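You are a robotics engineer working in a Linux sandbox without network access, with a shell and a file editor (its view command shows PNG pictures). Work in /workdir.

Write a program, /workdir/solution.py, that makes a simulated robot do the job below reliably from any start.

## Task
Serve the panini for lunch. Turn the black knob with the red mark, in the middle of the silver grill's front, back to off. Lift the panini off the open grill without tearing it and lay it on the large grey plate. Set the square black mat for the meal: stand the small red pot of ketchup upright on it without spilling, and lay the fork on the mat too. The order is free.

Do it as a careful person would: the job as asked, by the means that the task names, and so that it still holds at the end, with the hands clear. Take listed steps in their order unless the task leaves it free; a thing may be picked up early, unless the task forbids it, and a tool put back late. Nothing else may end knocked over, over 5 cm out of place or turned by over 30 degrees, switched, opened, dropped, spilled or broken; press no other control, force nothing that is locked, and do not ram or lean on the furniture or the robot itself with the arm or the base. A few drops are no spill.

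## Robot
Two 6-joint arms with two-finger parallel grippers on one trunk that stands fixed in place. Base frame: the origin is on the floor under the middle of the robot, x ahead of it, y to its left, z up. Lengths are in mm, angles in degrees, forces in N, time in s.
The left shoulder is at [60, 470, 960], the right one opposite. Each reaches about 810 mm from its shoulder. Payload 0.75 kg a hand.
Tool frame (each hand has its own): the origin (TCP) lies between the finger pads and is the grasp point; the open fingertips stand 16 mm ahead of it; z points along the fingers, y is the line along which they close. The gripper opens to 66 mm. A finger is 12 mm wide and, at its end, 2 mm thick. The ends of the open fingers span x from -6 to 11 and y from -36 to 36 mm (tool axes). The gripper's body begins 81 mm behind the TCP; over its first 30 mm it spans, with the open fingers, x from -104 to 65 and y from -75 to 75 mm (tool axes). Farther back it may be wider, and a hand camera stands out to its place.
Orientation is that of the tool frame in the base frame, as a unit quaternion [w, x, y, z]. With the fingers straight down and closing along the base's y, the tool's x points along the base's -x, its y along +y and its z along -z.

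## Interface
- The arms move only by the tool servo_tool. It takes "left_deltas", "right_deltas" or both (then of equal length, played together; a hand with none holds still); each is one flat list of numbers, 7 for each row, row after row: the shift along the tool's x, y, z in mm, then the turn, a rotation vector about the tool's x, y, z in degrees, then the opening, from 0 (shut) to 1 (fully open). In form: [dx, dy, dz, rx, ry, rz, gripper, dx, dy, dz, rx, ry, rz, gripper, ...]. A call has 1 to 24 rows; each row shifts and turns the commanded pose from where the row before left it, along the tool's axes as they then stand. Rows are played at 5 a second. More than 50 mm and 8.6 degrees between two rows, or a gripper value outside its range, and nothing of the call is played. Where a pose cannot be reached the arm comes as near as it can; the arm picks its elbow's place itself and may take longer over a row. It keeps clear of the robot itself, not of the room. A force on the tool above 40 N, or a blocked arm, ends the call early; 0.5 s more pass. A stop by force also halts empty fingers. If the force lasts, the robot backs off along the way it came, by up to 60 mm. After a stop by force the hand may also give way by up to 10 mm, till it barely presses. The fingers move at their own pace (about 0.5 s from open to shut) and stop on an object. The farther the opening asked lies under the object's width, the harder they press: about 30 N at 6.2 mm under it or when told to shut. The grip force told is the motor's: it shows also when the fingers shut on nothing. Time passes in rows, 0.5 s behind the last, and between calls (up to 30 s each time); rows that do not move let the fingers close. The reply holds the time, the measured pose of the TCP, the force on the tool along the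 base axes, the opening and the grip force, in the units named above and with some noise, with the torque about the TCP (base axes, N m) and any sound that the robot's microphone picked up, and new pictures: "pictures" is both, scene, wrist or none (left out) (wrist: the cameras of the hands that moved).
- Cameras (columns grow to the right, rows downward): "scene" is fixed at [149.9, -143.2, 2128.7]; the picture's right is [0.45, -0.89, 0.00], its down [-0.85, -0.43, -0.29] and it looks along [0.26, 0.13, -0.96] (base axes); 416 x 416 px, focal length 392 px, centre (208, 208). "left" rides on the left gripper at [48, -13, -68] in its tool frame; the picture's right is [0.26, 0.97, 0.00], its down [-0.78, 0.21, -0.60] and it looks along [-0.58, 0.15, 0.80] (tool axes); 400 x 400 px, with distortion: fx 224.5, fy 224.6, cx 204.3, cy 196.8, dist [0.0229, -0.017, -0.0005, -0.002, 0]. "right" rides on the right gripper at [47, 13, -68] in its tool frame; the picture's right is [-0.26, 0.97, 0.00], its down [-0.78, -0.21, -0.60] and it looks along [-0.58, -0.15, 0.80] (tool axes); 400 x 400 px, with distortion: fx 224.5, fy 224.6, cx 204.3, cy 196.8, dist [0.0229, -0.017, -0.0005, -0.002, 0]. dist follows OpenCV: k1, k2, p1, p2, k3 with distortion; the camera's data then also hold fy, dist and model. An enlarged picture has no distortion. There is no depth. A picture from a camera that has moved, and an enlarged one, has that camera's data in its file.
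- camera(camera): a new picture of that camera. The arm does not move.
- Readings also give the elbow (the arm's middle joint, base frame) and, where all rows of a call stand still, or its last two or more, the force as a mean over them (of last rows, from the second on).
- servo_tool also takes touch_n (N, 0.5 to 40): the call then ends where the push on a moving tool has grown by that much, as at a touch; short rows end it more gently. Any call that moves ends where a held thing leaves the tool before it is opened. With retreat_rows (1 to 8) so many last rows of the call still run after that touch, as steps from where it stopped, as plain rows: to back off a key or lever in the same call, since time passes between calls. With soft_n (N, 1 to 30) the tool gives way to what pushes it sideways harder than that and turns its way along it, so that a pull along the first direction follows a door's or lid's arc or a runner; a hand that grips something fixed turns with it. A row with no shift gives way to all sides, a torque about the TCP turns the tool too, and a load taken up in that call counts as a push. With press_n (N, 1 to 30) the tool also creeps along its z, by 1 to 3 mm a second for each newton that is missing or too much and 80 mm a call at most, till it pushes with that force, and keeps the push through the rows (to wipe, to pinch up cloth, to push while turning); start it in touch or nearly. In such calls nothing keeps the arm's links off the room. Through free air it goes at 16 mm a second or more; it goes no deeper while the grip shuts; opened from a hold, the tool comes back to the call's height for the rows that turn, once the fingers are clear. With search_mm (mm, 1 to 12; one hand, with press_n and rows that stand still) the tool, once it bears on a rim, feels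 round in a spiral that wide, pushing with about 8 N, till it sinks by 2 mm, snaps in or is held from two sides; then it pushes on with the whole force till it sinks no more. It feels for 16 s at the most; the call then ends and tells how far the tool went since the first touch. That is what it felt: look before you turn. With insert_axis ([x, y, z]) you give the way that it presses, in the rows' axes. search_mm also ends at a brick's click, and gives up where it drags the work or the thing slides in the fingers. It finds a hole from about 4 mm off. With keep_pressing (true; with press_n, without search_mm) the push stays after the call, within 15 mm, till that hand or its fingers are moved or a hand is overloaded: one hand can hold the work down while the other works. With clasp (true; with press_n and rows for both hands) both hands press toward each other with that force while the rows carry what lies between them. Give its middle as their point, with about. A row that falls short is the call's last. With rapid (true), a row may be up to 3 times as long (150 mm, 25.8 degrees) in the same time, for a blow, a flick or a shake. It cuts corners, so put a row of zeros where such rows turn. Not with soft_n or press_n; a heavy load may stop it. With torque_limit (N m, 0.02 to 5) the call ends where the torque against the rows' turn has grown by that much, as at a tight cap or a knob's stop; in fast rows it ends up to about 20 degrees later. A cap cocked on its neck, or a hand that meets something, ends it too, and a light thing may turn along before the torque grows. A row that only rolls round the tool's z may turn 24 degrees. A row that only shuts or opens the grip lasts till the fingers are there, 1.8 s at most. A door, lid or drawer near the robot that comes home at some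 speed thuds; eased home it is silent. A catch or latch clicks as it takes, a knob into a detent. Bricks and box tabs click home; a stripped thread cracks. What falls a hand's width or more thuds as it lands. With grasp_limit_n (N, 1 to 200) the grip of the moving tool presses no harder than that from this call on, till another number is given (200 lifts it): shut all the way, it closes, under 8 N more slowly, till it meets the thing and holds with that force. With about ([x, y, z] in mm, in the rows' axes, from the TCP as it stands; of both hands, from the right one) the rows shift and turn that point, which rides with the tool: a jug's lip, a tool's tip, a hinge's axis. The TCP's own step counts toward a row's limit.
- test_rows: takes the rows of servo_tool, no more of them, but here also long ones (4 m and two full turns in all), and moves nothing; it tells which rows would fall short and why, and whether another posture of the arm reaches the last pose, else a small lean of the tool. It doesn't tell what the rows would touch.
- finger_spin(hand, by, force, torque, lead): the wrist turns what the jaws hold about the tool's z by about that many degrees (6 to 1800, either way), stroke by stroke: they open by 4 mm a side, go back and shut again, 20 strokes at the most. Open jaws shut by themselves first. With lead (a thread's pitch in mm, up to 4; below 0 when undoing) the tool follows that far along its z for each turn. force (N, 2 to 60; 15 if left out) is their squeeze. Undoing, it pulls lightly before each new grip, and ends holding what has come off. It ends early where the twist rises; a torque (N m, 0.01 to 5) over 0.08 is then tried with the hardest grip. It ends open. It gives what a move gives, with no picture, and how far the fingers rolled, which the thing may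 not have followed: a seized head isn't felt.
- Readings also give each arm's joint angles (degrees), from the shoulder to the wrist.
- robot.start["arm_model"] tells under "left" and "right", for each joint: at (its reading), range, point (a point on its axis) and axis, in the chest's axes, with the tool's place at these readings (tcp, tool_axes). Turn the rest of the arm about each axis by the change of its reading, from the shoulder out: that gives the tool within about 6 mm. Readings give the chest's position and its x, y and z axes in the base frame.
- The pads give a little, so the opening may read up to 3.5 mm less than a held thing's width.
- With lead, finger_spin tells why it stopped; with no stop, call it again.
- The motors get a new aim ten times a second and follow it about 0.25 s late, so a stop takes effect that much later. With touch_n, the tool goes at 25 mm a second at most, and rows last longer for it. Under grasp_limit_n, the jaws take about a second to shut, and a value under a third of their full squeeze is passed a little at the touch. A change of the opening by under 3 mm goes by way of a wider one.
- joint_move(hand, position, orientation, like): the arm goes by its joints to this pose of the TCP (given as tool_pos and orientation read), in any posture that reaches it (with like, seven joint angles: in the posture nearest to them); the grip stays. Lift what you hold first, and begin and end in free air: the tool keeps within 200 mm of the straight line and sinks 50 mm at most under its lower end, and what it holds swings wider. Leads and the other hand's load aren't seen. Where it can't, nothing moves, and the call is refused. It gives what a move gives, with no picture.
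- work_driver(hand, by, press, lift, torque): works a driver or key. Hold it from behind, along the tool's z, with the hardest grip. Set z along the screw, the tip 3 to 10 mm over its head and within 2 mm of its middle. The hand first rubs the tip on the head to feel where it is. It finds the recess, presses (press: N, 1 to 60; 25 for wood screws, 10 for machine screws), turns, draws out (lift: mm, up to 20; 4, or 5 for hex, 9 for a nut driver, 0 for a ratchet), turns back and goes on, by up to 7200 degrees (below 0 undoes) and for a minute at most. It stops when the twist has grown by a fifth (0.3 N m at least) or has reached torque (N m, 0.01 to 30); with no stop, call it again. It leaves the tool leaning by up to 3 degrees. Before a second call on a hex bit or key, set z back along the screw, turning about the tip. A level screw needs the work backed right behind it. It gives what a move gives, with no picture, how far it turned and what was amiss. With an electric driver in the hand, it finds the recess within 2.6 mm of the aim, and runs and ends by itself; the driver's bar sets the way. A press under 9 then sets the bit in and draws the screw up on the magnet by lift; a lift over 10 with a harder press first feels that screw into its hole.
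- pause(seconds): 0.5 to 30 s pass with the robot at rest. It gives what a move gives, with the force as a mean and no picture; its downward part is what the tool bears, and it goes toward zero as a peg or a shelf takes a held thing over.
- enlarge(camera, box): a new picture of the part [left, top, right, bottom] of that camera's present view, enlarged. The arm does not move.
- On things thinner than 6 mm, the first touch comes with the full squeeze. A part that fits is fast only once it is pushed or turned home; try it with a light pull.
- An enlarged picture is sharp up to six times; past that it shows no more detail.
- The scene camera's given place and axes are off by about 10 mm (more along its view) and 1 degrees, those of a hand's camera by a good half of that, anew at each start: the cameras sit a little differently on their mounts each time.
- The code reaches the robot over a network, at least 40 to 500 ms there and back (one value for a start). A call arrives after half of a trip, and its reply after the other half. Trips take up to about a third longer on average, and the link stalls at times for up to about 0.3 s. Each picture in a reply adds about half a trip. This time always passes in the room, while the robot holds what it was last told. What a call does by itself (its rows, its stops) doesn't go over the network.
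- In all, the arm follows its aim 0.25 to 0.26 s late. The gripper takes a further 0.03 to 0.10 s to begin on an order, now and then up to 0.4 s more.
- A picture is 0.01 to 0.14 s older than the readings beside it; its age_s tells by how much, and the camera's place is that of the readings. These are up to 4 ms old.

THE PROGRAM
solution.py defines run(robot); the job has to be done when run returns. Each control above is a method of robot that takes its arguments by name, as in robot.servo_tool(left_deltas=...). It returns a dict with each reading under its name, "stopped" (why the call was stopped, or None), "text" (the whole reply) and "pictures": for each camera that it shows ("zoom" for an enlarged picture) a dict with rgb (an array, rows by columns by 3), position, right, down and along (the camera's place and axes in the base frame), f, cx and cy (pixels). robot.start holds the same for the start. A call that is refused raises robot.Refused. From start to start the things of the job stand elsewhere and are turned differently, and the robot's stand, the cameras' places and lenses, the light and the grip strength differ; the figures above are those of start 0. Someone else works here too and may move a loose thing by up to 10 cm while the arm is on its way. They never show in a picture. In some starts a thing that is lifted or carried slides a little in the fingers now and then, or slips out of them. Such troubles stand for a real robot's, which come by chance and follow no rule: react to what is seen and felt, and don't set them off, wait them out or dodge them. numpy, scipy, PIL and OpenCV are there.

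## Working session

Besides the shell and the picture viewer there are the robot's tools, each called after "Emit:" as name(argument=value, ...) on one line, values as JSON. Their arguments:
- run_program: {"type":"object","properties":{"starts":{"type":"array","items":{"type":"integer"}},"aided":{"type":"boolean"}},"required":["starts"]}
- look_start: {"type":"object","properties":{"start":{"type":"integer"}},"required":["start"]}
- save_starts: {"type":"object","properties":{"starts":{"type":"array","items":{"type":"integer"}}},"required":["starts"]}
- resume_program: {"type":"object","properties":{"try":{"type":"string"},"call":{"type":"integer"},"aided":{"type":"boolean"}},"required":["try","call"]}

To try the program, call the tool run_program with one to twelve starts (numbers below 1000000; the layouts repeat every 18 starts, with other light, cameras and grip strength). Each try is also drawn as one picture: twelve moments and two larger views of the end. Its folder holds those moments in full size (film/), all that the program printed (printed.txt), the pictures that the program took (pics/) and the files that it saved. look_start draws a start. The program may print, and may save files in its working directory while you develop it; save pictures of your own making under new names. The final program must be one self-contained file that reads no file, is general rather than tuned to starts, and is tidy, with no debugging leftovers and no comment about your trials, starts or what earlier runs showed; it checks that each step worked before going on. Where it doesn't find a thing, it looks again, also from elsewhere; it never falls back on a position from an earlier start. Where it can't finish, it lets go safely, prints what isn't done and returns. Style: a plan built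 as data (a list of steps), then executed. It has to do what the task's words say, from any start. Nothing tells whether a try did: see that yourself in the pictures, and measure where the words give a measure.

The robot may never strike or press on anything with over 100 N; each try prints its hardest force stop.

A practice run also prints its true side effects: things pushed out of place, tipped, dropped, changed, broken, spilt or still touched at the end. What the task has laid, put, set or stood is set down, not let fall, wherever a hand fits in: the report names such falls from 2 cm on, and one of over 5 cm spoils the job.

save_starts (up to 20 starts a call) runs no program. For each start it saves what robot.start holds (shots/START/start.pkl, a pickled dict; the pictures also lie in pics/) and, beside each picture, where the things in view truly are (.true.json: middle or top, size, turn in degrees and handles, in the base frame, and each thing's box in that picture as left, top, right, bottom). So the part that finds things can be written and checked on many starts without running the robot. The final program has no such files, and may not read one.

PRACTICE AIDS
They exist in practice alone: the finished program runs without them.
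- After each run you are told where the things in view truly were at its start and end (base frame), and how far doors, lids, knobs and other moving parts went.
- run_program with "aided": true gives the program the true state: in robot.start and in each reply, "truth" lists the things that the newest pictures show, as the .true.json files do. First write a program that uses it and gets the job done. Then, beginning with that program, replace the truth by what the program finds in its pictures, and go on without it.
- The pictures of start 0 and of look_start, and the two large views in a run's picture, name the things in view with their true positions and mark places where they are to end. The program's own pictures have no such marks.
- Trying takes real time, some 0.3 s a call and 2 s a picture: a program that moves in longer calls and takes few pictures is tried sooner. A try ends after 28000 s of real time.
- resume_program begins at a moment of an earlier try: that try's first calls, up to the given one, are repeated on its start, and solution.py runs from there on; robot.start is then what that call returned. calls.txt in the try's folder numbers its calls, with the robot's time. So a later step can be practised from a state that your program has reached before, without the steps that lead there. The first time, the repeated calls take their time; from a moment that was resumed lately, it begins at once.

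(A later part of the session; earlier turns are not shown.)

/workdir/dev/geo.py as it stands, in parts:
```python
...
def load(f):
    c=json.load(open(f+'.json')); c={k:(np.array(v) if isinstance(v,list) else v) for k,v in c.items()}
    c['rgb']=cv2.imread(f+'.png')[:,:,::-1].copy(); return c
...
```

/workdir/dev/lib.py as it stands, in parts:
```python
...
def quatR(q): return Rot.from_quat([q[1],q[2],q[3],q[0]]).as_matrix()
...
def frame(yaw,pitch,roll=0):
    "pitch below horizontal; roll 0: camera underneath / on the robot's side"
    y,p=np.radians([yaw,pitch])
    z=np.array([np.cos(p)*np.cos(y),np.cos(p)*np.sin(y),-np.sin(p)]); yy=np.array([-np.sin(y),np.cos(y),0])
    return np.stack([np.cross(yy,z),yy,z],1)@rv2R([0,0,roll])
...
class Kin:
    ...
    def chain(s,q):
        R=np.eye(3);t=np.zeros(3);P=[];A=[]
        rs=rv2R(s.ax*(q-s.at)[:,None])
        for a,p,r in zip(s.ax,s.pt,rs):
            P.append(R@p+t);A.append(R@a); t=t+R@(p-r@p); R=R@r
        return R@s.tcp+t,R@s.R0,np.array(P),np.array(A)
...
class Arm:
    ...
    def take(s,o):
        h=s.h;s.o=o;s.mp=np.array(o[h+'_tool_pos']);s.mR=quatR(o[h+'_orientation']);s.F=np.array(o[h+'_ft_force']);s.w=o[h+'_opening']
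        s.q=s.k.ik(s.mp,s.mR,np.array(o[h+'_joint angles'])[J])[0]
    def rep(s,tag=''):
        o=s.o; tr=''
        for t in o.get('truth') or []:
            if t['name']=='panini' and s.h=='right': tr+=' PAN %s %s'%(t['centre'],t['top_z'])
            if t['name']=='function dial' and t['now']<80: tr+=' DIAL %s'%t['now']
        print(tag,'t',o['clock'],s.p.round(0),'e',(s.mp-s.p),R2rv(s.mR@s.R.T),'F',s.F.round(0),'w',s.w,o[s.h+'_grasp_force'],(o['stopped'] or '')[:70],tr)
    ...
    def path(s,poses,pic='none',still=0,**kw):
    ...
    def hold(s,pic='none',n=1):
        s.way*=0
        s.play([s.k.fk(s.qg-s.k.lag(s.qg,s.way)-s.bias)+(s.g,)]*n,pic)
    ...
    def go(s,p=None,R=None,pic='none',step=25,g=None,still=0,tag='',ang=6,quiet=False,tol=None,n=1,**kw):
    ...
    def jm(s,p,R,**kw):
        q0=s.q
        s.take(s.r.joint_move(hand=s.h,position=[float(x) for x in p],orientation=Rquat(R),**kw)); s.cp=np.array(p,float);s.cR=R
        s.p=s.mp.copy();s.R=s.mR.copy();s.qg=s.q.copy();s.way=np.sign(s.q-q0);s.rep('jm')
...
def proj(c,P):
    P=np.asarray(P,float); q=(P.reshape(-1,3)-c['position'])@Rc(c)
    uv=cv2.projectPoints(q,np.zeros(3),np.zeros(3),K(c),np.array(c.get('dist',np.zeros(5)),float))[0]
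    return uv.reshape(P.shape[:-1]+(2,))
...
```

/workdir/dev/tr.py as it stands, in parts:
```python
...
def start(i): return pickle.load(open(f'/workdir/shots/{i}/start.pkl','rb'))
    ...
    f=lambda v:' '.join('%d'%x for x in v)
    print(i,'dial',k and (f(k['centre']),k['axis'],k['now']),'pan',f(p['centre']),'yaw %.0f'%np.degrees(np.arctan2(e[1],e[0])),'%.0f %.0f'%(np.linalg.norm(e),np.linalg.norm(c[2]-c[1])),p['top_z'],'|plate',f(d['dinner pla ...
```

View /workdir/v/a.png

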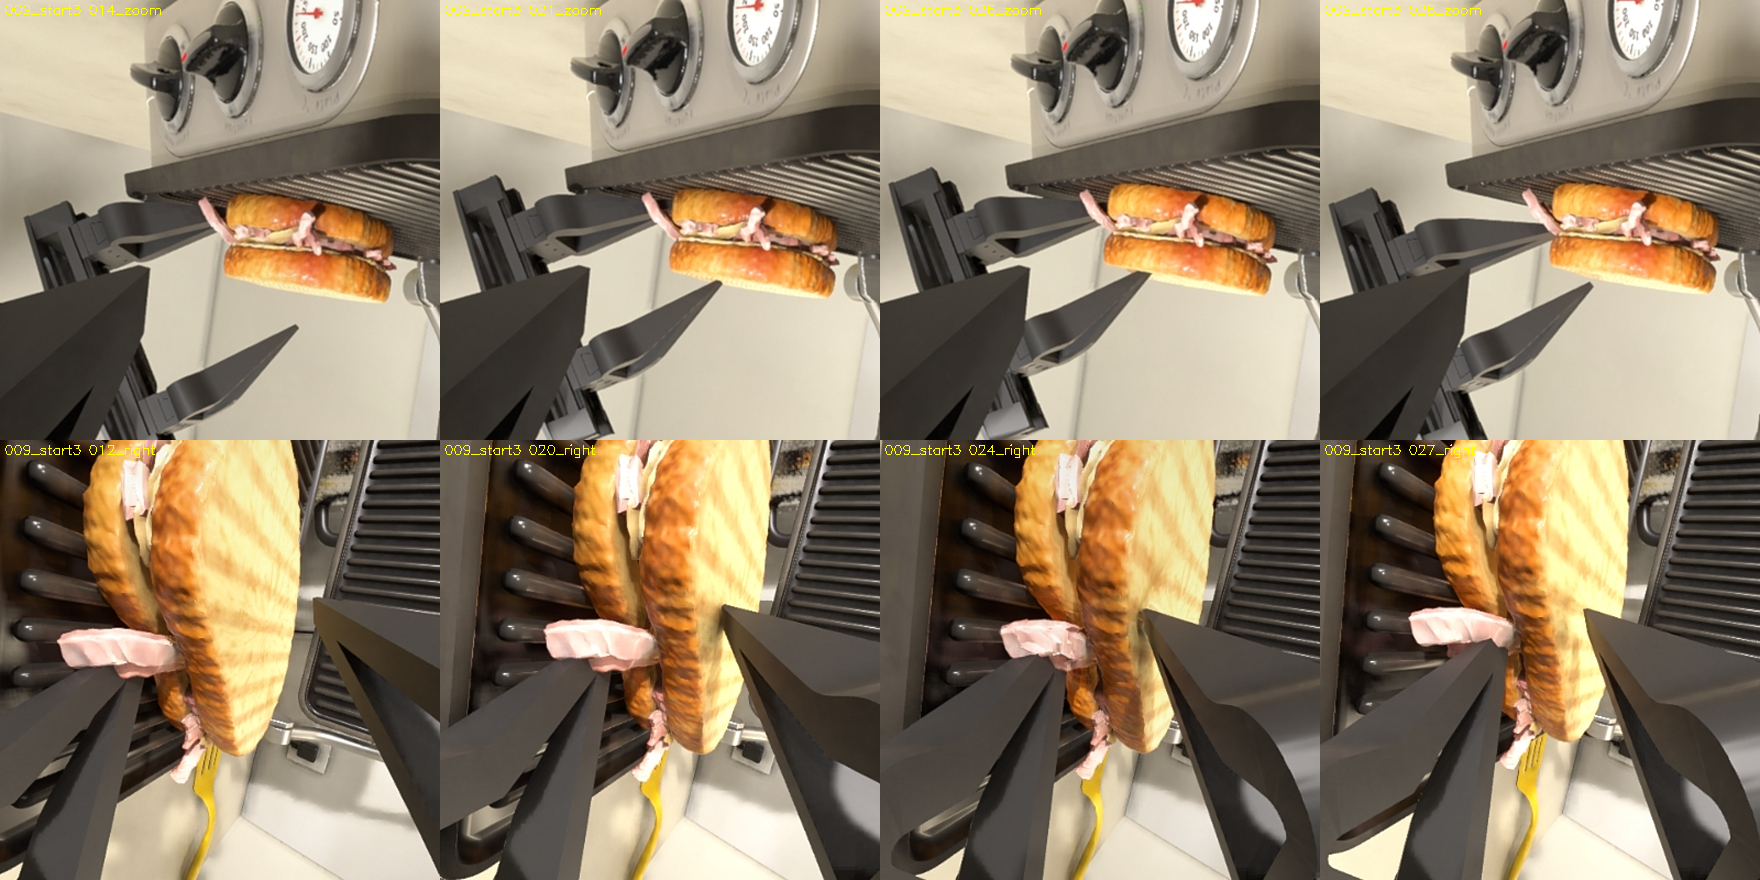

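```bash
cd /workdir; python3 - <<'E'
import sys; sys.path.insert(0,'dev')
from lib import *; from tr import *
k=Kin(start(0),'right')
print(k.pt,k.tcp)
for P in [(718,-318),(718,-368),(718,-468),(768,-318),(768,-368),(768,-518)]:
  for s in [0,20,40]:
    p=np.array([P[0]-s*0.64,P[1]+s*0.77,1026]); out=''
    for yaw in [-50,-40,-30,-20,-10,0,20,40]:
        best=None
        for pitch in range(70,4,-3):
            R=frame(yaw,pitch); w=p-R[:,2]*199.7-[60,-470,960]
            if np.linalg.norm(w)<598: best=pitch;break
        out+=f' {yaw}:{best}'
    print(P,s,out)
for q3 in [2,10,20,30]:
    print(q3,np.linalg.norm(k.chain(np.array([0,40,q3,0,0,0.]))[2][4]-[60,-470,960]))
E
```

```text
[[  60.  -470.   911.9]
 [  60.  -470.   960. ]
 [  61.  -471.2 1265.8]
 [ 178.7 -610.7 1347.7]
 [ 237.6 -680.4 1388.6]
 [ 235.9 -678.3 1283.9]] [ 234.5 -676.4 1188.9]
(718, -318) 0  -50:None -40:19 -30:34 -20:43 -10:49 0:49 20:52 40:46
(718, -318) 20  -50:None -40:22 -30:37 -20:46 -10:49 0:52 20:52 40:49
(718, -318) 40  -50:None -40:25 -30:40 -20:46 -10:52 0:55 20:55 40:52
(718, -368) 0  -50:10 -40:34 -30:43 -20:49 -10:52 0:52 20:52 40:46
(718, -368) 20  -50:16 -40:37 -30:46 -20:52 -10:55 0:55 20:55 40:52
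(718, -368) 40  -50:19 -40:40 -30:49 -20:52 -10:58 0:58 20:58 40:55
(718, -468) 0  -50:34 -40:46 -30:49 -20:55 -10:55 0:55 20:55 40:46
(718, -468) 20  -50:40 -40:49 -30:55 -20:58 -10:58 0:58 20:58 40:52
(718, -468) 40  -50:43 -40:52 -30:58 -20:61 -10:61 0:61 20:61 40:55
(768, -318) 0  -50:None -40:None -30:None -20:22 -10:31 0:34 20:37 40:28
(768, -318) 20  -50:None -40:None -30:10 -20:25 -10:34 0:37 20:40 40:31
(768, -318) 40  -50:None -40:None -30:13 -20:28 -10:37 0:40 20:43 40:37
(768, -368) 0  -50:None -40:None -30:19 -20:31 -10:37 0:40 20:37 40:28
(768, -368) 20  -50:None -40:None -30:25 -20:34 -10:40 0:43 20:43 40:34
(768, -368) 40  -50:None -40:7 -30:28 -20:37 -10:43 0:46 20:46 40:37
(768, -518) 0  -50:7 -40:25 -30:34 -20:40 -10:40 0:40 20:37 40:13
(768, -518) 20  -50:16 -40:31 -30:40 -20:43 -10:46 0:46 20:40 40:25
(768, -518) 40  -50:22 -40:37 -30:43 -20:46 -10:49 0:49 20:46 40:34
2 603.8970888913344
10 605.8229922714529
20 604.08045642724
30 597.7409234616521
```

```bash
cd /workdir; python3 - <<'E'
import sys; sys.path.insert(0,'dev')
from lib import *; from tr import *
ims=[]
for i,h in [(0,'right'),(1,'right'),(3,'right'),(5,'right'),(7,'right'),(15,'right'),(0,'left'),(1,'left'),(3,'left'),(5,'left'),(7,'left'),(15,'left')]:
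    s=start(i);c=s['pictures'][h];p=np.array(s[h+'_tool_pos']);R=quatR(s[h+'_orientation'])
    im=(255*(c['rgb'][:,:,::-1]/255.)**0.7).astype(np.uint8).copy()
    print(i,h,R.T@(c['position']-p),np.round(R.T@c['along'],3).tolist(),np.round(R.T@c['right'],3).tolist(),c['f'],c['cx'],c['cy'])
    for y in(-34,34):
        for x in(-6,6):
            u,v=proj(c,p+R@[x,y,16]);cv2.circle(im,(int(u),int(v)),2,(0,0,255),-1)
    ims.append(im)
cv2.imwrite('v/a.png',np.vstack([np.hstack(ims[i:i+4]) for i in (0,4,8)]))
E
```

```text
0 right [ 47.   13.3 -68.6] [-0.576, -0.154, 0.803] [-0.257, 0.966, 0.001] 224.5 204.3 196.8
1 right [ 47.8  11.7 -68.4] [-0.577, -0.153, 0.802] [-0.257, 0.966, 0.0] 224.5 204.3 196.8
3 right [ 46.7  12.3 -68.7] [-0.575, -0.154, 0.803] [-0.255, 0.967, 0.003] 224.5 204.3 196.8
5 right [ 47.6  11.6 -68.6] [-0.577, -0.153, 0.802] [-0.256, 0.967, 0.0] 224.5 204.3 196.8
7 right [ 47.   12.4 -68.5] [-0.577, -0.156, 0.801] [-0.257, 0.966, 0.003] 224.5 204.3 196.8
15 right [ 47.9  13.5 -68.4] [-0.576, -0.153, 0.803] [-0.257, 0.967, 0.0] 224.5 204.3 196.8
0 left [ 47.4 -12.7 -66.8] [-0.575, 0.151, 0.804] [0.255, 0.967, 0.001] 224.5 204.3 196.8
1 left [ 47.5 -12.6 -67.1] [-0.578, 0.15, 0.802] [0.254, 0.967, 0.002] 224.5 204.3 196.8
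3 left [ 46.6 -12.1 -65. ] [-0.577, 0.152, 0.802] [0.258, 0.966, 0.002] 224.5 204.3 196.8
5 left [ 47.2 -12.6 -66.9] [-0.577, 0.152, 0.803] [0.255, 0.967, 0.0] 224.5 204.3 196.8
7 left [ 47.3 -12.6 -66.6] [-0.577, 0.152, 0.802] [0.255, 0.967, 0.0] 224.5 204.3 196.8
15 left [ 47.7 -12.5 -67.1] [-0.576, 0.153, 0.803] [0.256, 0.967, -0.0] 224.5 204.3 196.8
```

View /workdir/v/a.png

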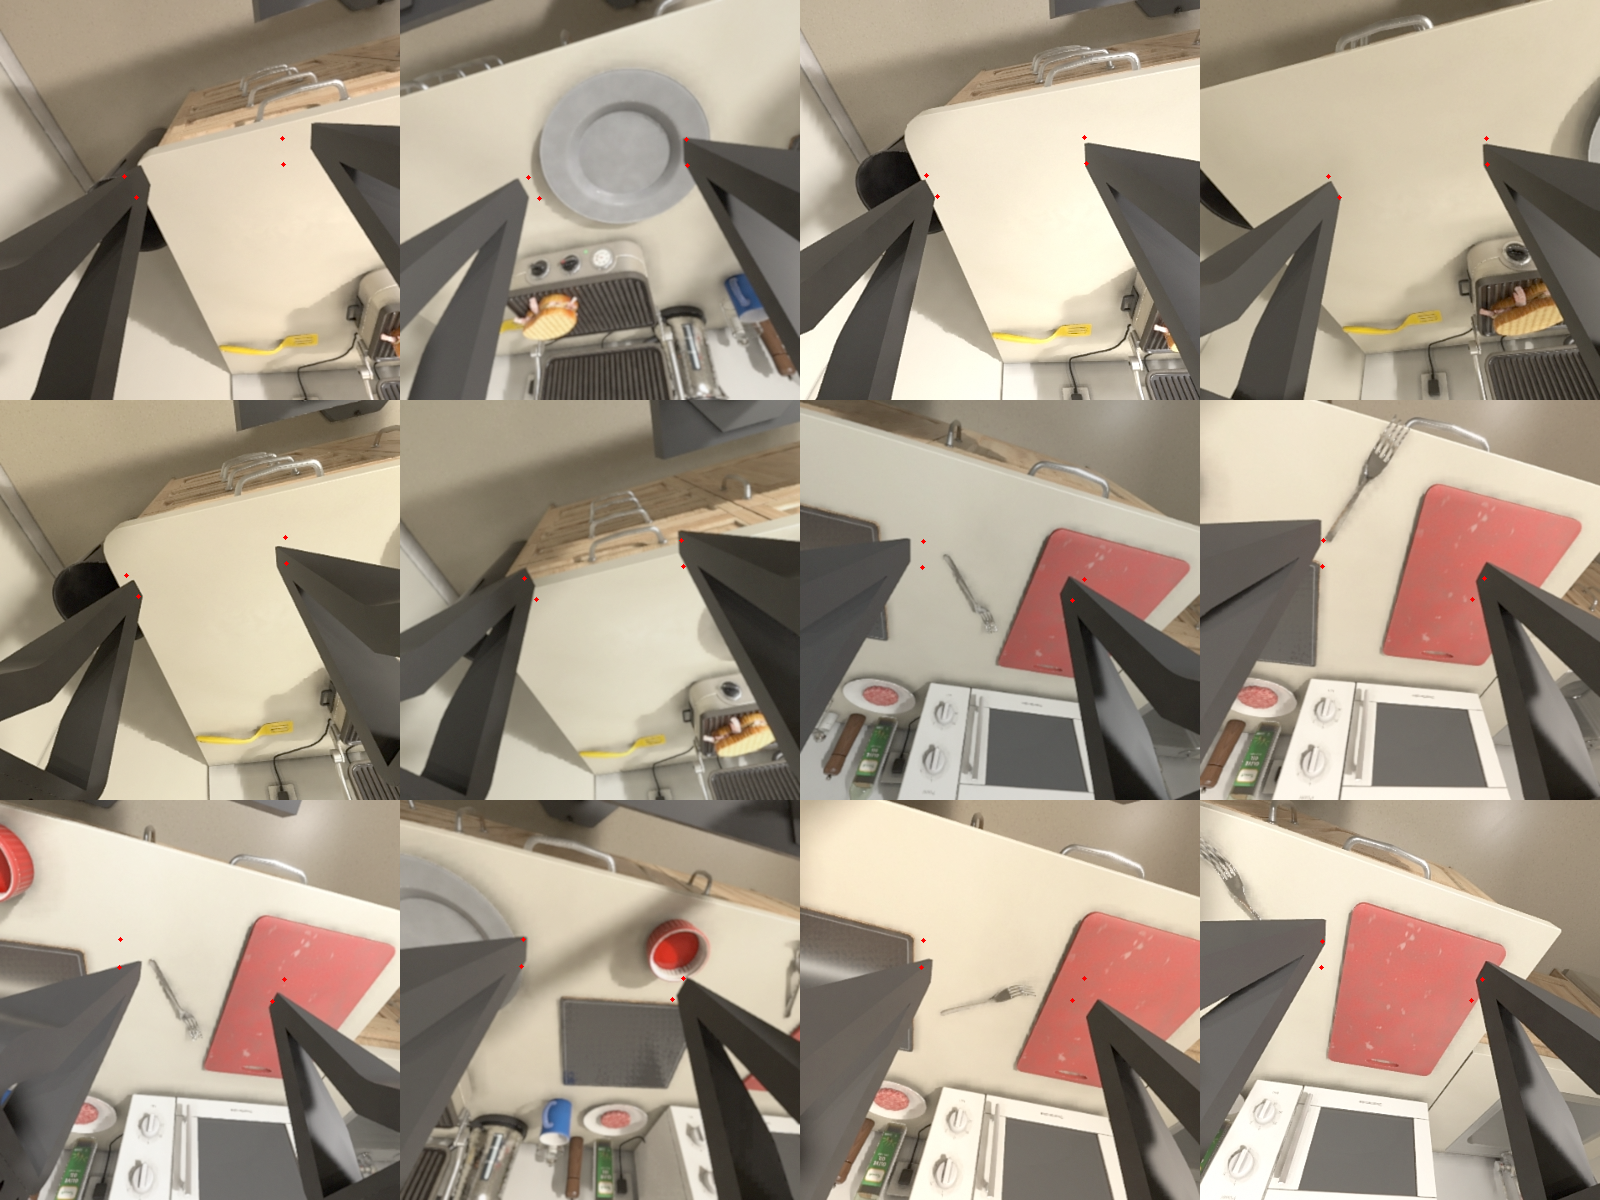

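```bash
cd /workdir; cat > solution.py <<'E'
import sys; sys.path.insert(0,'/workdir/dev')
from lib import *
def run(robot):
    T={t['name']:t for t in robot.start['truth']}
    M=np.array(T['table mat']['top']); PL=np.array(T['dinner plate']['centre'])
    D=[]
    for h,sg in [('left',1),('right',-1)]:
        a=Arm(robot,h); a.jm([350,sg*430,1150],frame(0,85))
        sh=np.array([60,sg*470,960.])
        tgt=M if sg>0 else (M+PL)/2
        az=np.degrees(np.arctan2(tgt[1]-sh[1],tgt[0]-sh[0]))
        for yaw,pitch,roll,dist in [(0,90,0,330),(0,90,30,330),(0,90,-40,330),(0,100,0,300),(0,85,0,260),(0,80,60,300),(0,70,90,300),(20,60,90,300),(0,45,120,330),(0,35,150,330),(-15,50,120,330),(0,70,90,300),(0,90,0,330),(0,80,-60,300),(0,65,-90,300),(0,45,-120,330),(0,70,-70,300),(0,90,0,330)]:
            R=frame(az+yaw,pitch,roll); along=R@[-0.577,sg*0.153,0.802]; along=along+0.25*R[:,0];along/=np.linalg.norm(along)
            p=tgt-along*dist-R@[47,0,-68]; p[2]=max(p[2],1070)
            for i in range(30):
                w=p-R[:,2]*200-sh
                if np.linalg.norm(w)>585: p-=w*[1,1,0]/np.linalg.norm(w)*10
            if np.linalg.norm((p-R[:,2]*200-sh)[:2])<150: continue
            a.go(p,R,quiet=True); a.hold('wrist'); a.rep(str((yaw,pitch,roll)))
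            D.append(dict(h=h,o=a.o,q=a.q))
        a.go([400,sg*470,1100],frame(0,90),quiet=True)
        for g in [1,0.6,0.3,0]:
            a.go(g=g,still=3,pic='wrist',quiet=True); D.append(dict(h=h,o=a.o,q=a.q,cal=1))
        a.go([300,sg*470,1190],frame(0,90),quiet=True,g=1)
    pickle.dump(dict(D=D,start=robot.start),open('data.pkl','wb'))
E
```

```text
(no output)
```

Emit:
run_program(starts=[0,3,16], aided=true)

```text
start 0: the program ran to its end; ended at 136 s after 86 calls; force stops 0; side effects: none; picture: runs/010_start0/film.png
truly, at the start (base frame, mm): function dial middle [672.0, -299.0, 957.0], turned to 80.5 degrees (shut 0.0, open 80.0); panini middle [768.0, -368.0, 1024.0]; dinner plate middle [439.0, -227.0, 922.0], turned -101.0 degrees; ramekin middle [348.0, 83.0, 933.0], turned 9.0 degrees; table mat top [571.0, 156.0, 916.0], turned -90.0 degrees; fork middle [532.0, 470.0, 921.0], turned 38.0 degrees; plastic board middle [550.0, 700.0, 915.0], turned 0.0 degrees
truly, at the end (base frame, mm): function dial middle [672.0, -299.0, 957.0], turned to 80.5 degrees (shut 0.0, open 80.0); panini middle [768.0, -368.0, 1024.0]; dinner plate middle [439.0, -227.0, 922.0], turned -101.0 degrees; ramekin middle [348.0, 83.0, 933.0], turned 9.0 degrees; table mat top [571.0, 156.0, 916.0], turned -90.0 degrees; fork middle [532.0, 470.0, 921.0], turned 38.0 degrees; plastic board middle [550.0, 700.0, 915.0], turned 0.0 degrees
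truly, parts that move: function dial turns from 0 (shut) to 80 (open) degrees: 80.5 at the start, 80.5 to 80.5 on the way, 80.5 at the end; middle cabinet drawer slides from 0 (shut) to 475 (open) mm: 0 at the start, 0 to 0 on the way, 0 at the end; microwave power dial turns from 0 (shut) to 180 (open) degrees: 180 at the start, 180 to 180 on the way, 180 at the end; microwave timer dial turns from 0 (shut) to 300 (open) degrees: 0 at the start, 0 to 0 on the way, 0 at the end; left cabinet drawer slides from 0 (shut) to 475 (open) mm: 0 at the start, 0 to 0 on the way, 0 at the end; heat dial turns from 0 (shut) to 216 (open) degrees: 216 at the start, 216 to 216 on the way, 216 at the end; top right drawer unit drawer slides from 0 (shut) to 475 (open) mm: 0 at the start, 0 to 0 on the way, 0 at the end; drip drawer slides from 0 (shut) to 95 (open) mm: 0 at the start, 0 to 0 on the way, 0 at the end
) t 72.6 [ 336. -138. 1152.] e [-1.2 -1.4  3.1] [ 0.3 -0.2  0.2] F [-2. -2. -3.] w 66.1 0.0   PAN [768.0, -368.0, 1024.0] 1044.0
(0, 90, 30) t 75.2 [ 322. -125. 1152.] e [ 0.5 -0.4  0.9] [ 0.3  0.  -0.1] F [ 1.  1. -0.] w 66.1 0.0   PAN [768.0, -368.0, 1024.0] 1044.0
(0, 90, -40) t 79.0 [ 373. -170. 1152.] e [ 0.4  0.6 -1.1] [-0.   0.   0.1] F [14. 14. 14.] w 66.1 0.0   PAN [768.0, -368.0, 1024.0] 1044.0
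(0, 100, 0) t 81.9 [ 330. -155. 1133.] e [-0.3 -0.7 -1.9] [-0.2  0.1  0.1] F [3. 2. 0.] w 66.1 0.0   PAN [768.0, -368.0, 1024.0] 1044.0
(0, 85, 0) t 84.1 [ 389.  -93. 1083.] e [-1.  -0.5  1.3] [ 0.1 -0.   0.1] F [-12. -14. -13.] w 66.1 0.0   PAN [768.0, -368.0, 1024.0] 1044.0
(0, 80, 60) t 87.7 [ 362.  -84. 1124.] e [-0.7  0.3  1.9] [ 0.3 -0.1  0. ] F [ 8. 12. 10.] w 66.1 0.1   PAN [768.0, -368.0, 1024.0] 1044.0
(0, 70, 90) t 90.3 [ 394.  -67. 1130.] e [ 0.1 -0.1 -0.6] [ 0.1 -0.1 -0.1] F [ 2.  0. -3.] w 66.1 0.1   PAN [768.0, -368.0, 1024.0] 1044.0
(20, 60, 90) t 92.5 [ 422.  -59. 1123.] e [-0.2  0.6 -3.7] [-0.1  0.2  0. ] F [15. 17. 11.] w 66.1 0.0   PAN [768.0, -368.0, 1024.0] 1044.0
(0, 45, 120) t 95.7 [ 406.  -81. 1146.] e [-0.1 -1.  -0.7] [-0.1  0.1 -0.2] F [-1. -1. -5.] w 66.1 0.1   PAN [768.0, -368.0, 1024.0] 1044.0
(0, 35, 150) t 98.3 [ 415. -140. 1130.] e [-1.2 -0.1 -1.8] [ 0.1  0.1 -0.2] F [ 0.  2. -3.] w 66.1 0.1   PAN [768.0, -368.0, 1024.0] 1044.0
(-15, 50, 120) t 100.8 [ 415.  -44. 1154.] e [-0.5 -1.4  2. ] [ 0.   0.1 -0.2] F [-4. -8. -8.] w 66.1 0.1   PAN [768.0, -368.0, 1024.0] 1044.0
(0, 70, 90) t 103.7 [ 394.  -67. 1130.] e [-0.9  0.2  1.5] [ 0.3  0.2 -0. ] F [2. 3. 3.] w 66.1 0.0   PAN [768.0, -368.0, 1024.0] 1044.0
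(0, 90, 0) t 108.6 [ 336. -138. 1152.] e [-0.8 -1.   0.2] [0.1 0.  0.1] F [-12. -11. -16.] w 66.1 0.0   PAN [768.0, -368.0, 1024.0] 1044.0
(0, 80, -60) t 112.4 [ 440. -140. 1108.] e [-0.4 -0.2  2.1] [ 0.5 -0.2  0. ] F [6. 4. 4.] w 66.1 0.1   PAN [768.0, -368.0, 1024.0] 1044.0
(0, 65, -90) t 115.0 [ 454. -175. 1083.] e [-0.5 -1.5 -2. ] [-0.1  0.   0. ] F [-6. -5. -7.] w 66.1 0.1   PAN [768.0, -368.0, 1024.0] 1044.0
(0, 45, -120) t 117.6 [ 447. -224. 1075.] e [-1.1 -0.7 -1.4] [ 0.   0.  -0.2] F [-1. -0. -3.] w 66.1 0.1   PAN [768.0, -368.0, 1024.0] 1044.0
(0, 70, -70) t 121.0 [ 437. -162. 1088.] e [-1.3 -0.9 -0.1] [ 0.2 -0.1  0. ] F [4. 3. 2.] w 66.1 0.1   PAN [768.0, -368.0, 1024.0] 1044.0
(0, 90, 0) t 125.0 [ 336. -138. 1152.] e [ 0.4 -0.9  0.9] [ 0.1 -0.2 -0.3] F [-2. -4. -4.] w 66.1 0.1   PAN [768.0, -368.0, 1024.0] 1044.0

start 3: the program ran to its end; ended at 154 s after 86 calls; force stops 0; side effects: none; picture: runs/010_start3/film.png
truly, at the start (base frame, mm): function dial middle [622.0, -298.0, 957.0], turned to 80.5 degrees (shut 0.0, open 80.0); panini middle [718.0, -368.0, 1024.0]; dinner plate middle [394.0, -169.0, 922.0], turned 84.0 degrees; ramekin middle [320.0, 214.0, 933.0], turned -1.0 degrees; table mat top [586.0, 177.0, 916.0], turned 4.0 degrees; fork middle [500.0, 475.0, 921.0], turned 37.0 degrees; plastic board middle [500.0, 700.0, 915.0], turned 0.0 degrees
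truly, at the end (base frame, mm): function dial middle [622.0, -298.0, 957.0], turned to 80.5 degrees (shut 0.0, open 80.0); panini middle [718.0, -368.0, 1024.0]; dinner plate middle [394.0, -169.0, 922.0], turned 84.0 degrees; ramekin middle [320.0, 214.0, 933.0], turned -1.0 degrees; table mat top [586.0, 177.0, 916.0], turned 4.0 degrees; fork middle [500.0, 475.0, 921.0], turned 37.0 degrees; heat dial middle [622.0, -370.0, 956.0], turned to 216.0 degrees (shut 0.0, open 216.0); plastic board middle [500.0, 700.0, 915.0], turned 0.0 degrees
truly, parts that move: function dial turns from 0 (shut) to 80 (open) degrees: 80.5 at the start, 80.5 to 80.5 on the way, 80.5 at the end; left cabinet drawer slides from 0 (shut) to 475 (open) mm: 0 at the start, 0 to 0 on the way, 0 at the end; microwave power dial turns from 0 (shut) to 180 (open) degrees: 180 at the start, 180 to 180 on the way, 180 at the end; middle cabinet drawer slides from 0 (shut) to 475 (open) mm: 0 at the start, 0 to 0 on the way, 0 at the end; microwave timer dial turns from 0 (shut) to 300 (open) degrees: 0 at the start, 0 to 0 on the way, 0 at the end; microwave door turns from 0 (shut) to 100 (open) degrees: 0 at the start, 0 to 0 on the way, 0 at the end; heat dial turns from 0 (shut) to 216 (open) degrees: 216 at the start, 216 to 216 on the way, 216 at the end; top right drawer unit drawer slides from 0 (shut) to 475 (open) mm: 0 at the start, 0 to 0 on the way, 0 at the end
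81.5 [ 317. -121. 1152.] e [ 2.4 -2.8  0.8] [ 0.  -0.1 -0.1] F [10. 12. 11.] w 66.1 0.0   PAN [718.0, -368.0, 1024.0] 1044.0
(0, 90, 30) t 84.5 [ 302. -110. 1152.] e [-0.4 -0.1  1.8] [ 0.3 -0.2  0. ] F [4. 4. 4.] w 66.1 0.1   PAN [718.0, -368.0, 1024.0] 1044.0
(0, 90, -40) t 88.7 [ 350. -155. 1152.] e [ 1.  -0.4 -1.2] [-0.1 -0.1 -0.2] F [ -5.  -7. -10.] w 66.1 0.0   PAN [718.0, -368.0, 1024.0] 1044.0
(0, 100, 0) t 91.9 [ 311. -139. 1133.] e [-0.6 -1.7  4.8] [ 0.3 -0.3  0.2] F [-12. -15. -14.] w 66.1 0.0   PAN [718.0, -368.0, 1024.0] 1044.0
(0, 85, 0) t 94.6 [ 367.  -74. 1083.] e [-0.4 -0.7 -0.3] [-0.2  0.   0.2] F [ 0.  0. -1.] w 66.1 0.1   PAN [718.0, -368.0, 1024.0] 1044.0
(0, 80, 60) t 98.7 [ 340.  -67. 1124.] e [0.1 0.5 3.5] [ 0.5 -0.5  0.1] F [ 7. 12. 11.] w 66.1 0.1   PAN [718.0, -368.0, 1024.0] 1044.0
(0, 70, 90) t 101.8 [ 371.  -48. 1130.] e [-1.  -0.4 -1.7] [ 0.   0.3 -0.1] F [4. 6. 2.] w 66.1 0.0   PAN [718.0, -368.0, 1024.0] 1044.0
(20, 60, 90) t 104.3 [ 408.  -25. 1123.] e [-0.5 -0.2  2. ] [ 0.2 -0.3 -0.2] F [10. 10.  8.] w 66.1 0.1   PAN [718.0, -368.0, 1024.0] 1044.0
(0, 45, 120) t 108.0 [ 394.  -47. 1146.] e [-0.3  1.4 -2.4] [-0.   0.2  0.1] F [2. 5. 1.] w 66.1 0.1   PAN [718.0, -368.0, 1024.0] 1044.0
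(0, 35, 150) t 110.9 [ 407. -105. 1130.] e [-0.1 -0.4 -3. ] [-0.1  0.3 -0. ] F [ 2.  1. -1.] w 66.1 0.1   PAN [718.0, -368.0, 1024.0] 1044.0
(-15, 50, 120) t 113.7 [ 401.  -10. 1154.] e [-1.2 -1.   4.4] [ 0.6 -0.1 -0.1] F [ -9. -13. -11.] w 66.1 0.0   PAN [718.0, -368.0, 1024.0] 1044.0
(0, 70, 90) t 117.3 [ 371.  -48. 1130.] e [-0.7  0.8  3.8] [ 0.2 -0.1  0. ] F [6. 8. 7.] w 66.1 0.1   PAN [718.0, -368.0, 1024.0] 1044.0
(0, 90, 0) t 122.4 [ 317. -121. 1152.] e [-0.9  0.8 -0.6] [-0.2 -0.1  0.1] F [ -7.  -7. -10.] w 66.1 0.2   PAN [718.0, -368.0, 1024.0] 1044.0
(0, 80, -60) t 126.5 [ 419. -116. 1108.] e [ 0.1 -1.2  3.8] [ 0.3 -0.2  0.1] F [-6. -6. -5.] w 66.1 0.1   PAN [718.0, -368.0, 1024.0] 1044.0
(0, 65, -90) t 129.5 [ 448. -139. 1083.] e [-0.3  1.7 -0.5] [-0.   0.2 -0.3] F [ 1.  0. -2.] w 66.1 0.0   PAN [718.0, -368.0, 1024.0] 1044.0
(0, 45, -120) t 132.5 [ 444. -188. 1075.] e [-0.7 -1.4 -2.1] [-0.4  0.1 -0. ] F [-1. -2. -4.] w 66.1 0.1   PAN [718.0, -368.0, 1024.0] 1044.0
(0, 70, -70) t 136.3 [ 430. -126. 1088.] e [-0.5  0.9  2.3] [0.2 0.  0.1] F [8. 6. 5.] w 66.1 0.0   PAN [718.0, -368.0, 1024.0] 1044.0
(0, 90, 0) t 140.7 [ 317. -121. 1152.] e [-0.8  1.4 -1.2] [-0.   0.1  0. ] F [11. 15. 13.] w 66.1 0.0   PAN [718.0, -368.0, 1024.0] 1044.0

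start 16: the program ran to its end; ended at 135 s after 86 calls; force stops 0; side effects: none; picture: runs/010_start16/film.png
truly, at the start (base frame, mm): function dial middle [622.0, -299.0, 957.0], turned to 80.5 degrees (shut 0.0, open 80.0); panini middle [718.0, -368.0, 1024.0]; dinner plate middle [418.0, -143.0, 922.0], turned -95.0 degrees; ramekin middle [335.0, 216.0, 933.0], turned 56.0 degrees; table mat top [560.0, 180.0, 916.0], turned -90.0 degrees; fork middle [496.0, 460.0, 921.0], turned -93.0 degrees; plastic board middle [500.0, 700.0, 915.0], turned 0.0 degrees
truly, at the end (base frame, mm): function dial middle [622.0, -299.0, 957.0], turned to 80.5 degrees (shut 0.0, open 80.0); panini middle [718.0, -368.0, 1024.0]; dinner plate middle [418.0, -143.0, 922.0], turned -95.0 degrees; ramekin middle [335.0, 216.0, 933.0], turned 56.0 degrees; table mat top [560.0, 180.0, 916.0], turned -90.0 degrees; fork middle [496.0, 460.0, 921.0], turned -93.0 degrees; heat dial middle [622.0, -370.0, 956.0], turned to 216.0 degrees (shut 0.0, open 216.0); plastic board middle [500.0, 700.0, 915.0], turned 0.0 degrees
truly, parts that move: function dial turns from 0 (shut) to 80 (open) degrees: 80.5 at the start, 80.5 to 80.5 on the way, 80.5 at the end; left cabinet drawer slides from 0 (shut) to 475 (open) mm: 0 at the start, 0 to 0 on the way, 0 at the end; microwave power dial turns from 0 (shut) to 180 (open) degrees: 180 at the start, 180 to 180 on the way, 180 at the end; middle cabinet drawer slides from 0 (shut) to 475 (open) mm: 0 at the start, 0 to 0 on the way, 0 at the end; microwave timer dial turns from 0 (shut) to 300 (open) degrees: 0 at the start, 0 to 0 on the way, 0 at the end; heat dial turns from 0 (shut) to 216 (open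) degrees: 216 at the start, 216 to 216 on the way, 216 at the end; top right drawer unit drawer slides from 0 (shut) to 475 (open) mm: 0 at the start, 0 to 0 on the way, 0 at the end; drip drawer slides from 0 (shut) to 95 (open) mm: 0 at the start, 0 to 0 on the way, 0 at the end
4.0
(0, 90, 0) t 72.4 [ 309. -122. 1152.] e [-0.5  0.1  1.3] [ 0.3 -0.1 -0. ] F [2. 4. 3.] w 66.2 0.1   PAN [718.0, -368.0, 1024.0] 1044.0
(0, 90, 30) t 75.0 [ 294. -112. 1152.] e [-0.3 -0.5  2.9] [ 0.4 -0.2  0.3] F [ -9. -14. -15.] w 66.2 0.1   PAN [718.0, -368.0, 1024.0] 1044.0
(0, 90, -40) t 78.7 [ 346. -149. 1152.] e [-0.6 -0.   1.5] [ 0.1 -0.2 -0. ] F [4. 6. 5.] w 66.2 0.1   PAN [718.0, -368.0, 1024.0] 1044.0
(0, 100, 0) t 81.4 [ 307. -134. 1133.] e [0.1 0.6 2.5] [ 0.4 -0.4 -0. ] F [ 7. 10.  8.] w 66.2 0.2   PAN [718.0, -368.0, 1024.0] 1044.0
(0, 85, 0) t 83.7 [ 362.  -68. 1083.] e [ 0.4 -0.1  0.1] [ 0.1 -0.1  0. ] F [12. 14. 10.] w 66.2 0.0   PAN [718.0, -368.0, 1024.0] 1044.0
(0, 80, 60) t 87.2 [ 335.  -62. 1124.] e [-1.2 -0.2  1.1] [ 0.1 -0.2 -0. ] F [ 7. 12.  9.] w 66.2 0.0   PAN [718.0, -368.0, 1024.0] 1044.0
(0, 70, 90) t 89.7 [ 366.  -42. 1130.] e [-0.4 -0.5 -0.6] [-0.2 -0.   0.1] F [4. 6. 4.] w 66.2 0.1   PAN [718.0, -368.0, 1024.0] 1044.0
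(20, 60, 90) t 91.8 [ 403.  -18. 1123.] e [-1.2 -1.3  3.7] [ 0.1 -0.4 -0. ] F [-7. -8. -7.] w 66.2 0.0   PAN [718.0, -368.0, 1024.0] 1044.0
(0, 45, 120) t 95.0 [ 393.  -34. 1146.] e [ 0.9 -1.2 -1.7] [-0.2 -0.1 -0. ] F [-1. -4. -7.] w 66.2 0.2   PAN [718.0, -368.0, 1024.0] 1044.0
(0, 35, 150) t 97.5 [ 408.  -92. 1130.] e [-1.4  0.9 -1.8] [-0.1  0.2  0. ] F [3. 4. 1.] w 66.2 0.1   PAN [718.0, -368.0, 1024.0] 1044.0
(-15, 50, 120) t 99.8 [ 400.    3. 1154.] e [-1.2 -0.6  2.3] [0.1 0.2 0.1] F [ 8. 13. 10.] w 66.2 0.0   PAN [718.0, -368.0, 1024.0] 1044.0
(0, 70, 90) t 102.8 [ 366.  -42. 1130.] e [-1.3 -0.3  2.1] [ 0.3 -0.1  0. ] F [10. 15. 12.] w 66.2 0.1   PAN [718.0, -368.0, 1024.0] 1044.0
(0, 90, 0) t 107.3 [ 309. -122. 1152.] e [ 0.6  0.1 -1.7] [-0.   0.1 -0.2] F [12. 16. 15.] w 66.2 0.1   PAN [718.0, -368.0, 1024.0] 1044.0
(0, 80, -60) t 110.8 [ 414. -109. 1108.] e [-0.9  0.4  3.4] [ 0.2 -0.3 -0.1] F [7. 7. 7.] w 66.2 0.1   PAN [718.0, -368.0, 1024.0] 1044.0
(0, 65, -90) t 113.5 [ 449. -125. 1083.] e [-1.2 -0.3 -2. ] [-0.1  0.2 -0. ] F [-2. -2. -5.] w 66.2 0.1   PAN [718.0, -368.0, 1024.0] 1044.0
(0, 45, -120) t 116.0 [ 446. -174. 1075.] e [-1.1 -0.4 -1.6] [-0.4  0.2 -0. ] F [2. 1. 1.] w 66.2 0.1   PAN [718.0, -368.0, 1024.0] 1044.0
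(0, 70, -70) t 119.4 [ 431. -113. 1088.] e [-0.3 -0.1  2.6] [ 0.4 -0.2 -0.1] F [10.  9.  8.] w 66.2 0.1   PAN [718.0, -368.0, 1024.0] 1044.0
(0, 90, 0) t 123.3 [ 309. -122. 1152.] e [-0.2  0.3  1.5] [ 0.2 -0.2  0.1] F [10. 13. 13.] w 66.2 0.0   PAN [718.0, -368.0, 1024.0] 1044.0
```

```bash
cd /workdir; cat > dev/ov.py <<'E'
import sys; sys.path.insert(0,'dev')
from lib import *
def models(T):
    m=T['table mat'];y=np.radians(m['yaw']);u=np.array([np.cos(y),np.sin(y),0]);v=np.array([-u[1],u[0],0]);c=np.array(m['top'])
    P=[];Tn=[]
    for a,b,ha,hb in [(u,v,120,116),(-u,-v,120,116),(v,-u,116,120),(-v,u,116,120)]:
        for t in np.linspace(-0.9,0.9,25): P.append(c+a*ha+b*hb*t);Tn.append(b)
    c=np.array(T['dinner plate']['centre'])
    for t in np.linspace(0,2*np.pi,70,endpoint=False):
        P.append([c[0]+134*np.cos(t),c[1]+134*np.sin(t),934]);Tn.append([-np.sin(t),np.cos(t),0])
    c=np.array(T['ramekin']['centre'])
    for t in np.linspace(0,2*np.pi,30,endpoint=False):
        P.append([c[0]+44.5*np.cos(t),c[1]+44.5*np.sin(t),955]);Tn.append([-np.sin(t),np.cos(t),0])
    return np.array(P),np.array(Tn)
if __name__=='__main__':
    d=pickle.load(open('runs/010_start0/data.pkl','rb'));T={t['name']:t for t in d['start']['truth']}
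    P,Tn=models(T);ims=[]
    for e in [d['D'][i] for i in (0,2,4,6,8,9,14,15,22,28,31,36,18,19,20,21)]:
        c=e['o']['pictures'][e['h']];im=c['rgb'][:,:,::-1].copy()
        z=(P-c['position'])@c['along']
        for u,v in proj(c,P[z>100]):
            if abs(u)<1000 and abs(v)<1000: cv2.circle(im,(int(u),int(v)),1,(0,255,0),-1)
        ims.append(im)
    cv2.imwrite('v/a.png',np.vstack([np.hstack(ims[i:i+4]) for i in (0,4,8,12)]))
E
python3 dev/ov.py
```

```text
(no output)
```

View /workdir/v/a.png

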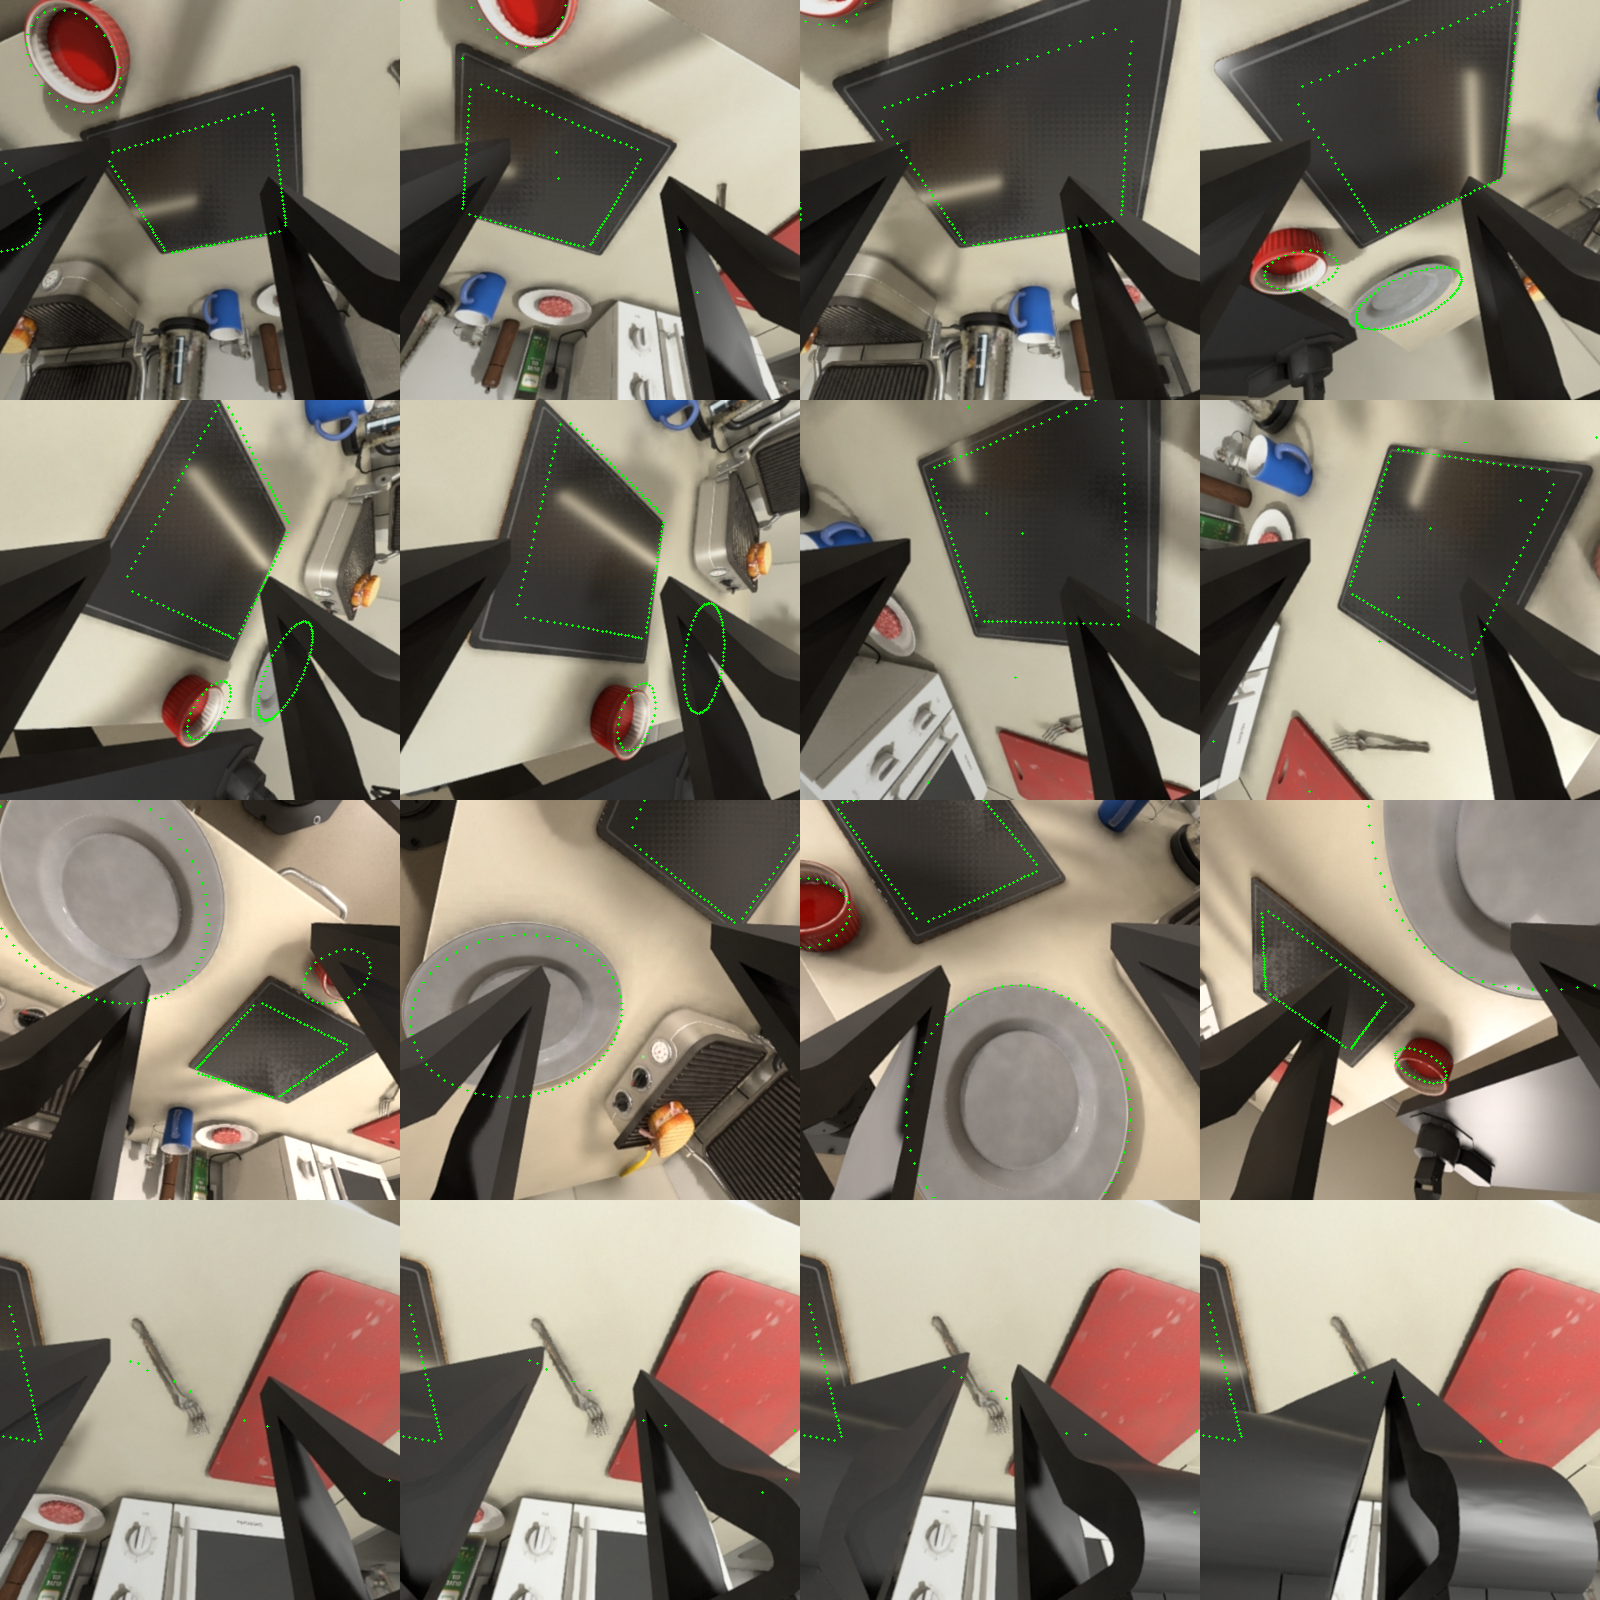

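```bash
cd /workdir; python3 - <<'E'
import sys; sys.path.insert(0,'dev')
from lib import *
d=pickle.load(open('runs/010_start16/data.pkl','rb'))
ims=[]
for i in (18,19,40,41):
    e=d['D'][i];c=e['o']['pictures'][e['h']]
    im=(255*(c['rgb'][100:280,60:360,::-1]/255.)**0.6).astype(np.uint8)
    im=cv2.resize(im,None,fx=3,fy=3,interpolation=cv2.INTER_CUBIC)
    for x in range(60,360,20): cv2.putText(im,str(x),((x-60)*3,10),0,0.35,(0,0,255)); cv2.line(im,((x-60)*3,0),((x-60)*3,20),(0,0,255))
    for y in range(100,280,20): cv2.putText(im,str(y),(0,(y-100)*3),0,0.35,(0,0,255)); cv2.line(im,(0,(y-100)*3),(30,(y-100)*3),(0,0,255))
    ims.append(im); print(e['o'][e['h']+'_opening'])
cv2.imwrite('v/a.png',np.vstack([np.hstack(ims[:2]),np.hstack(ims[2:])]))
E
```

```text
66.2
40.1
66.2
39.9
```

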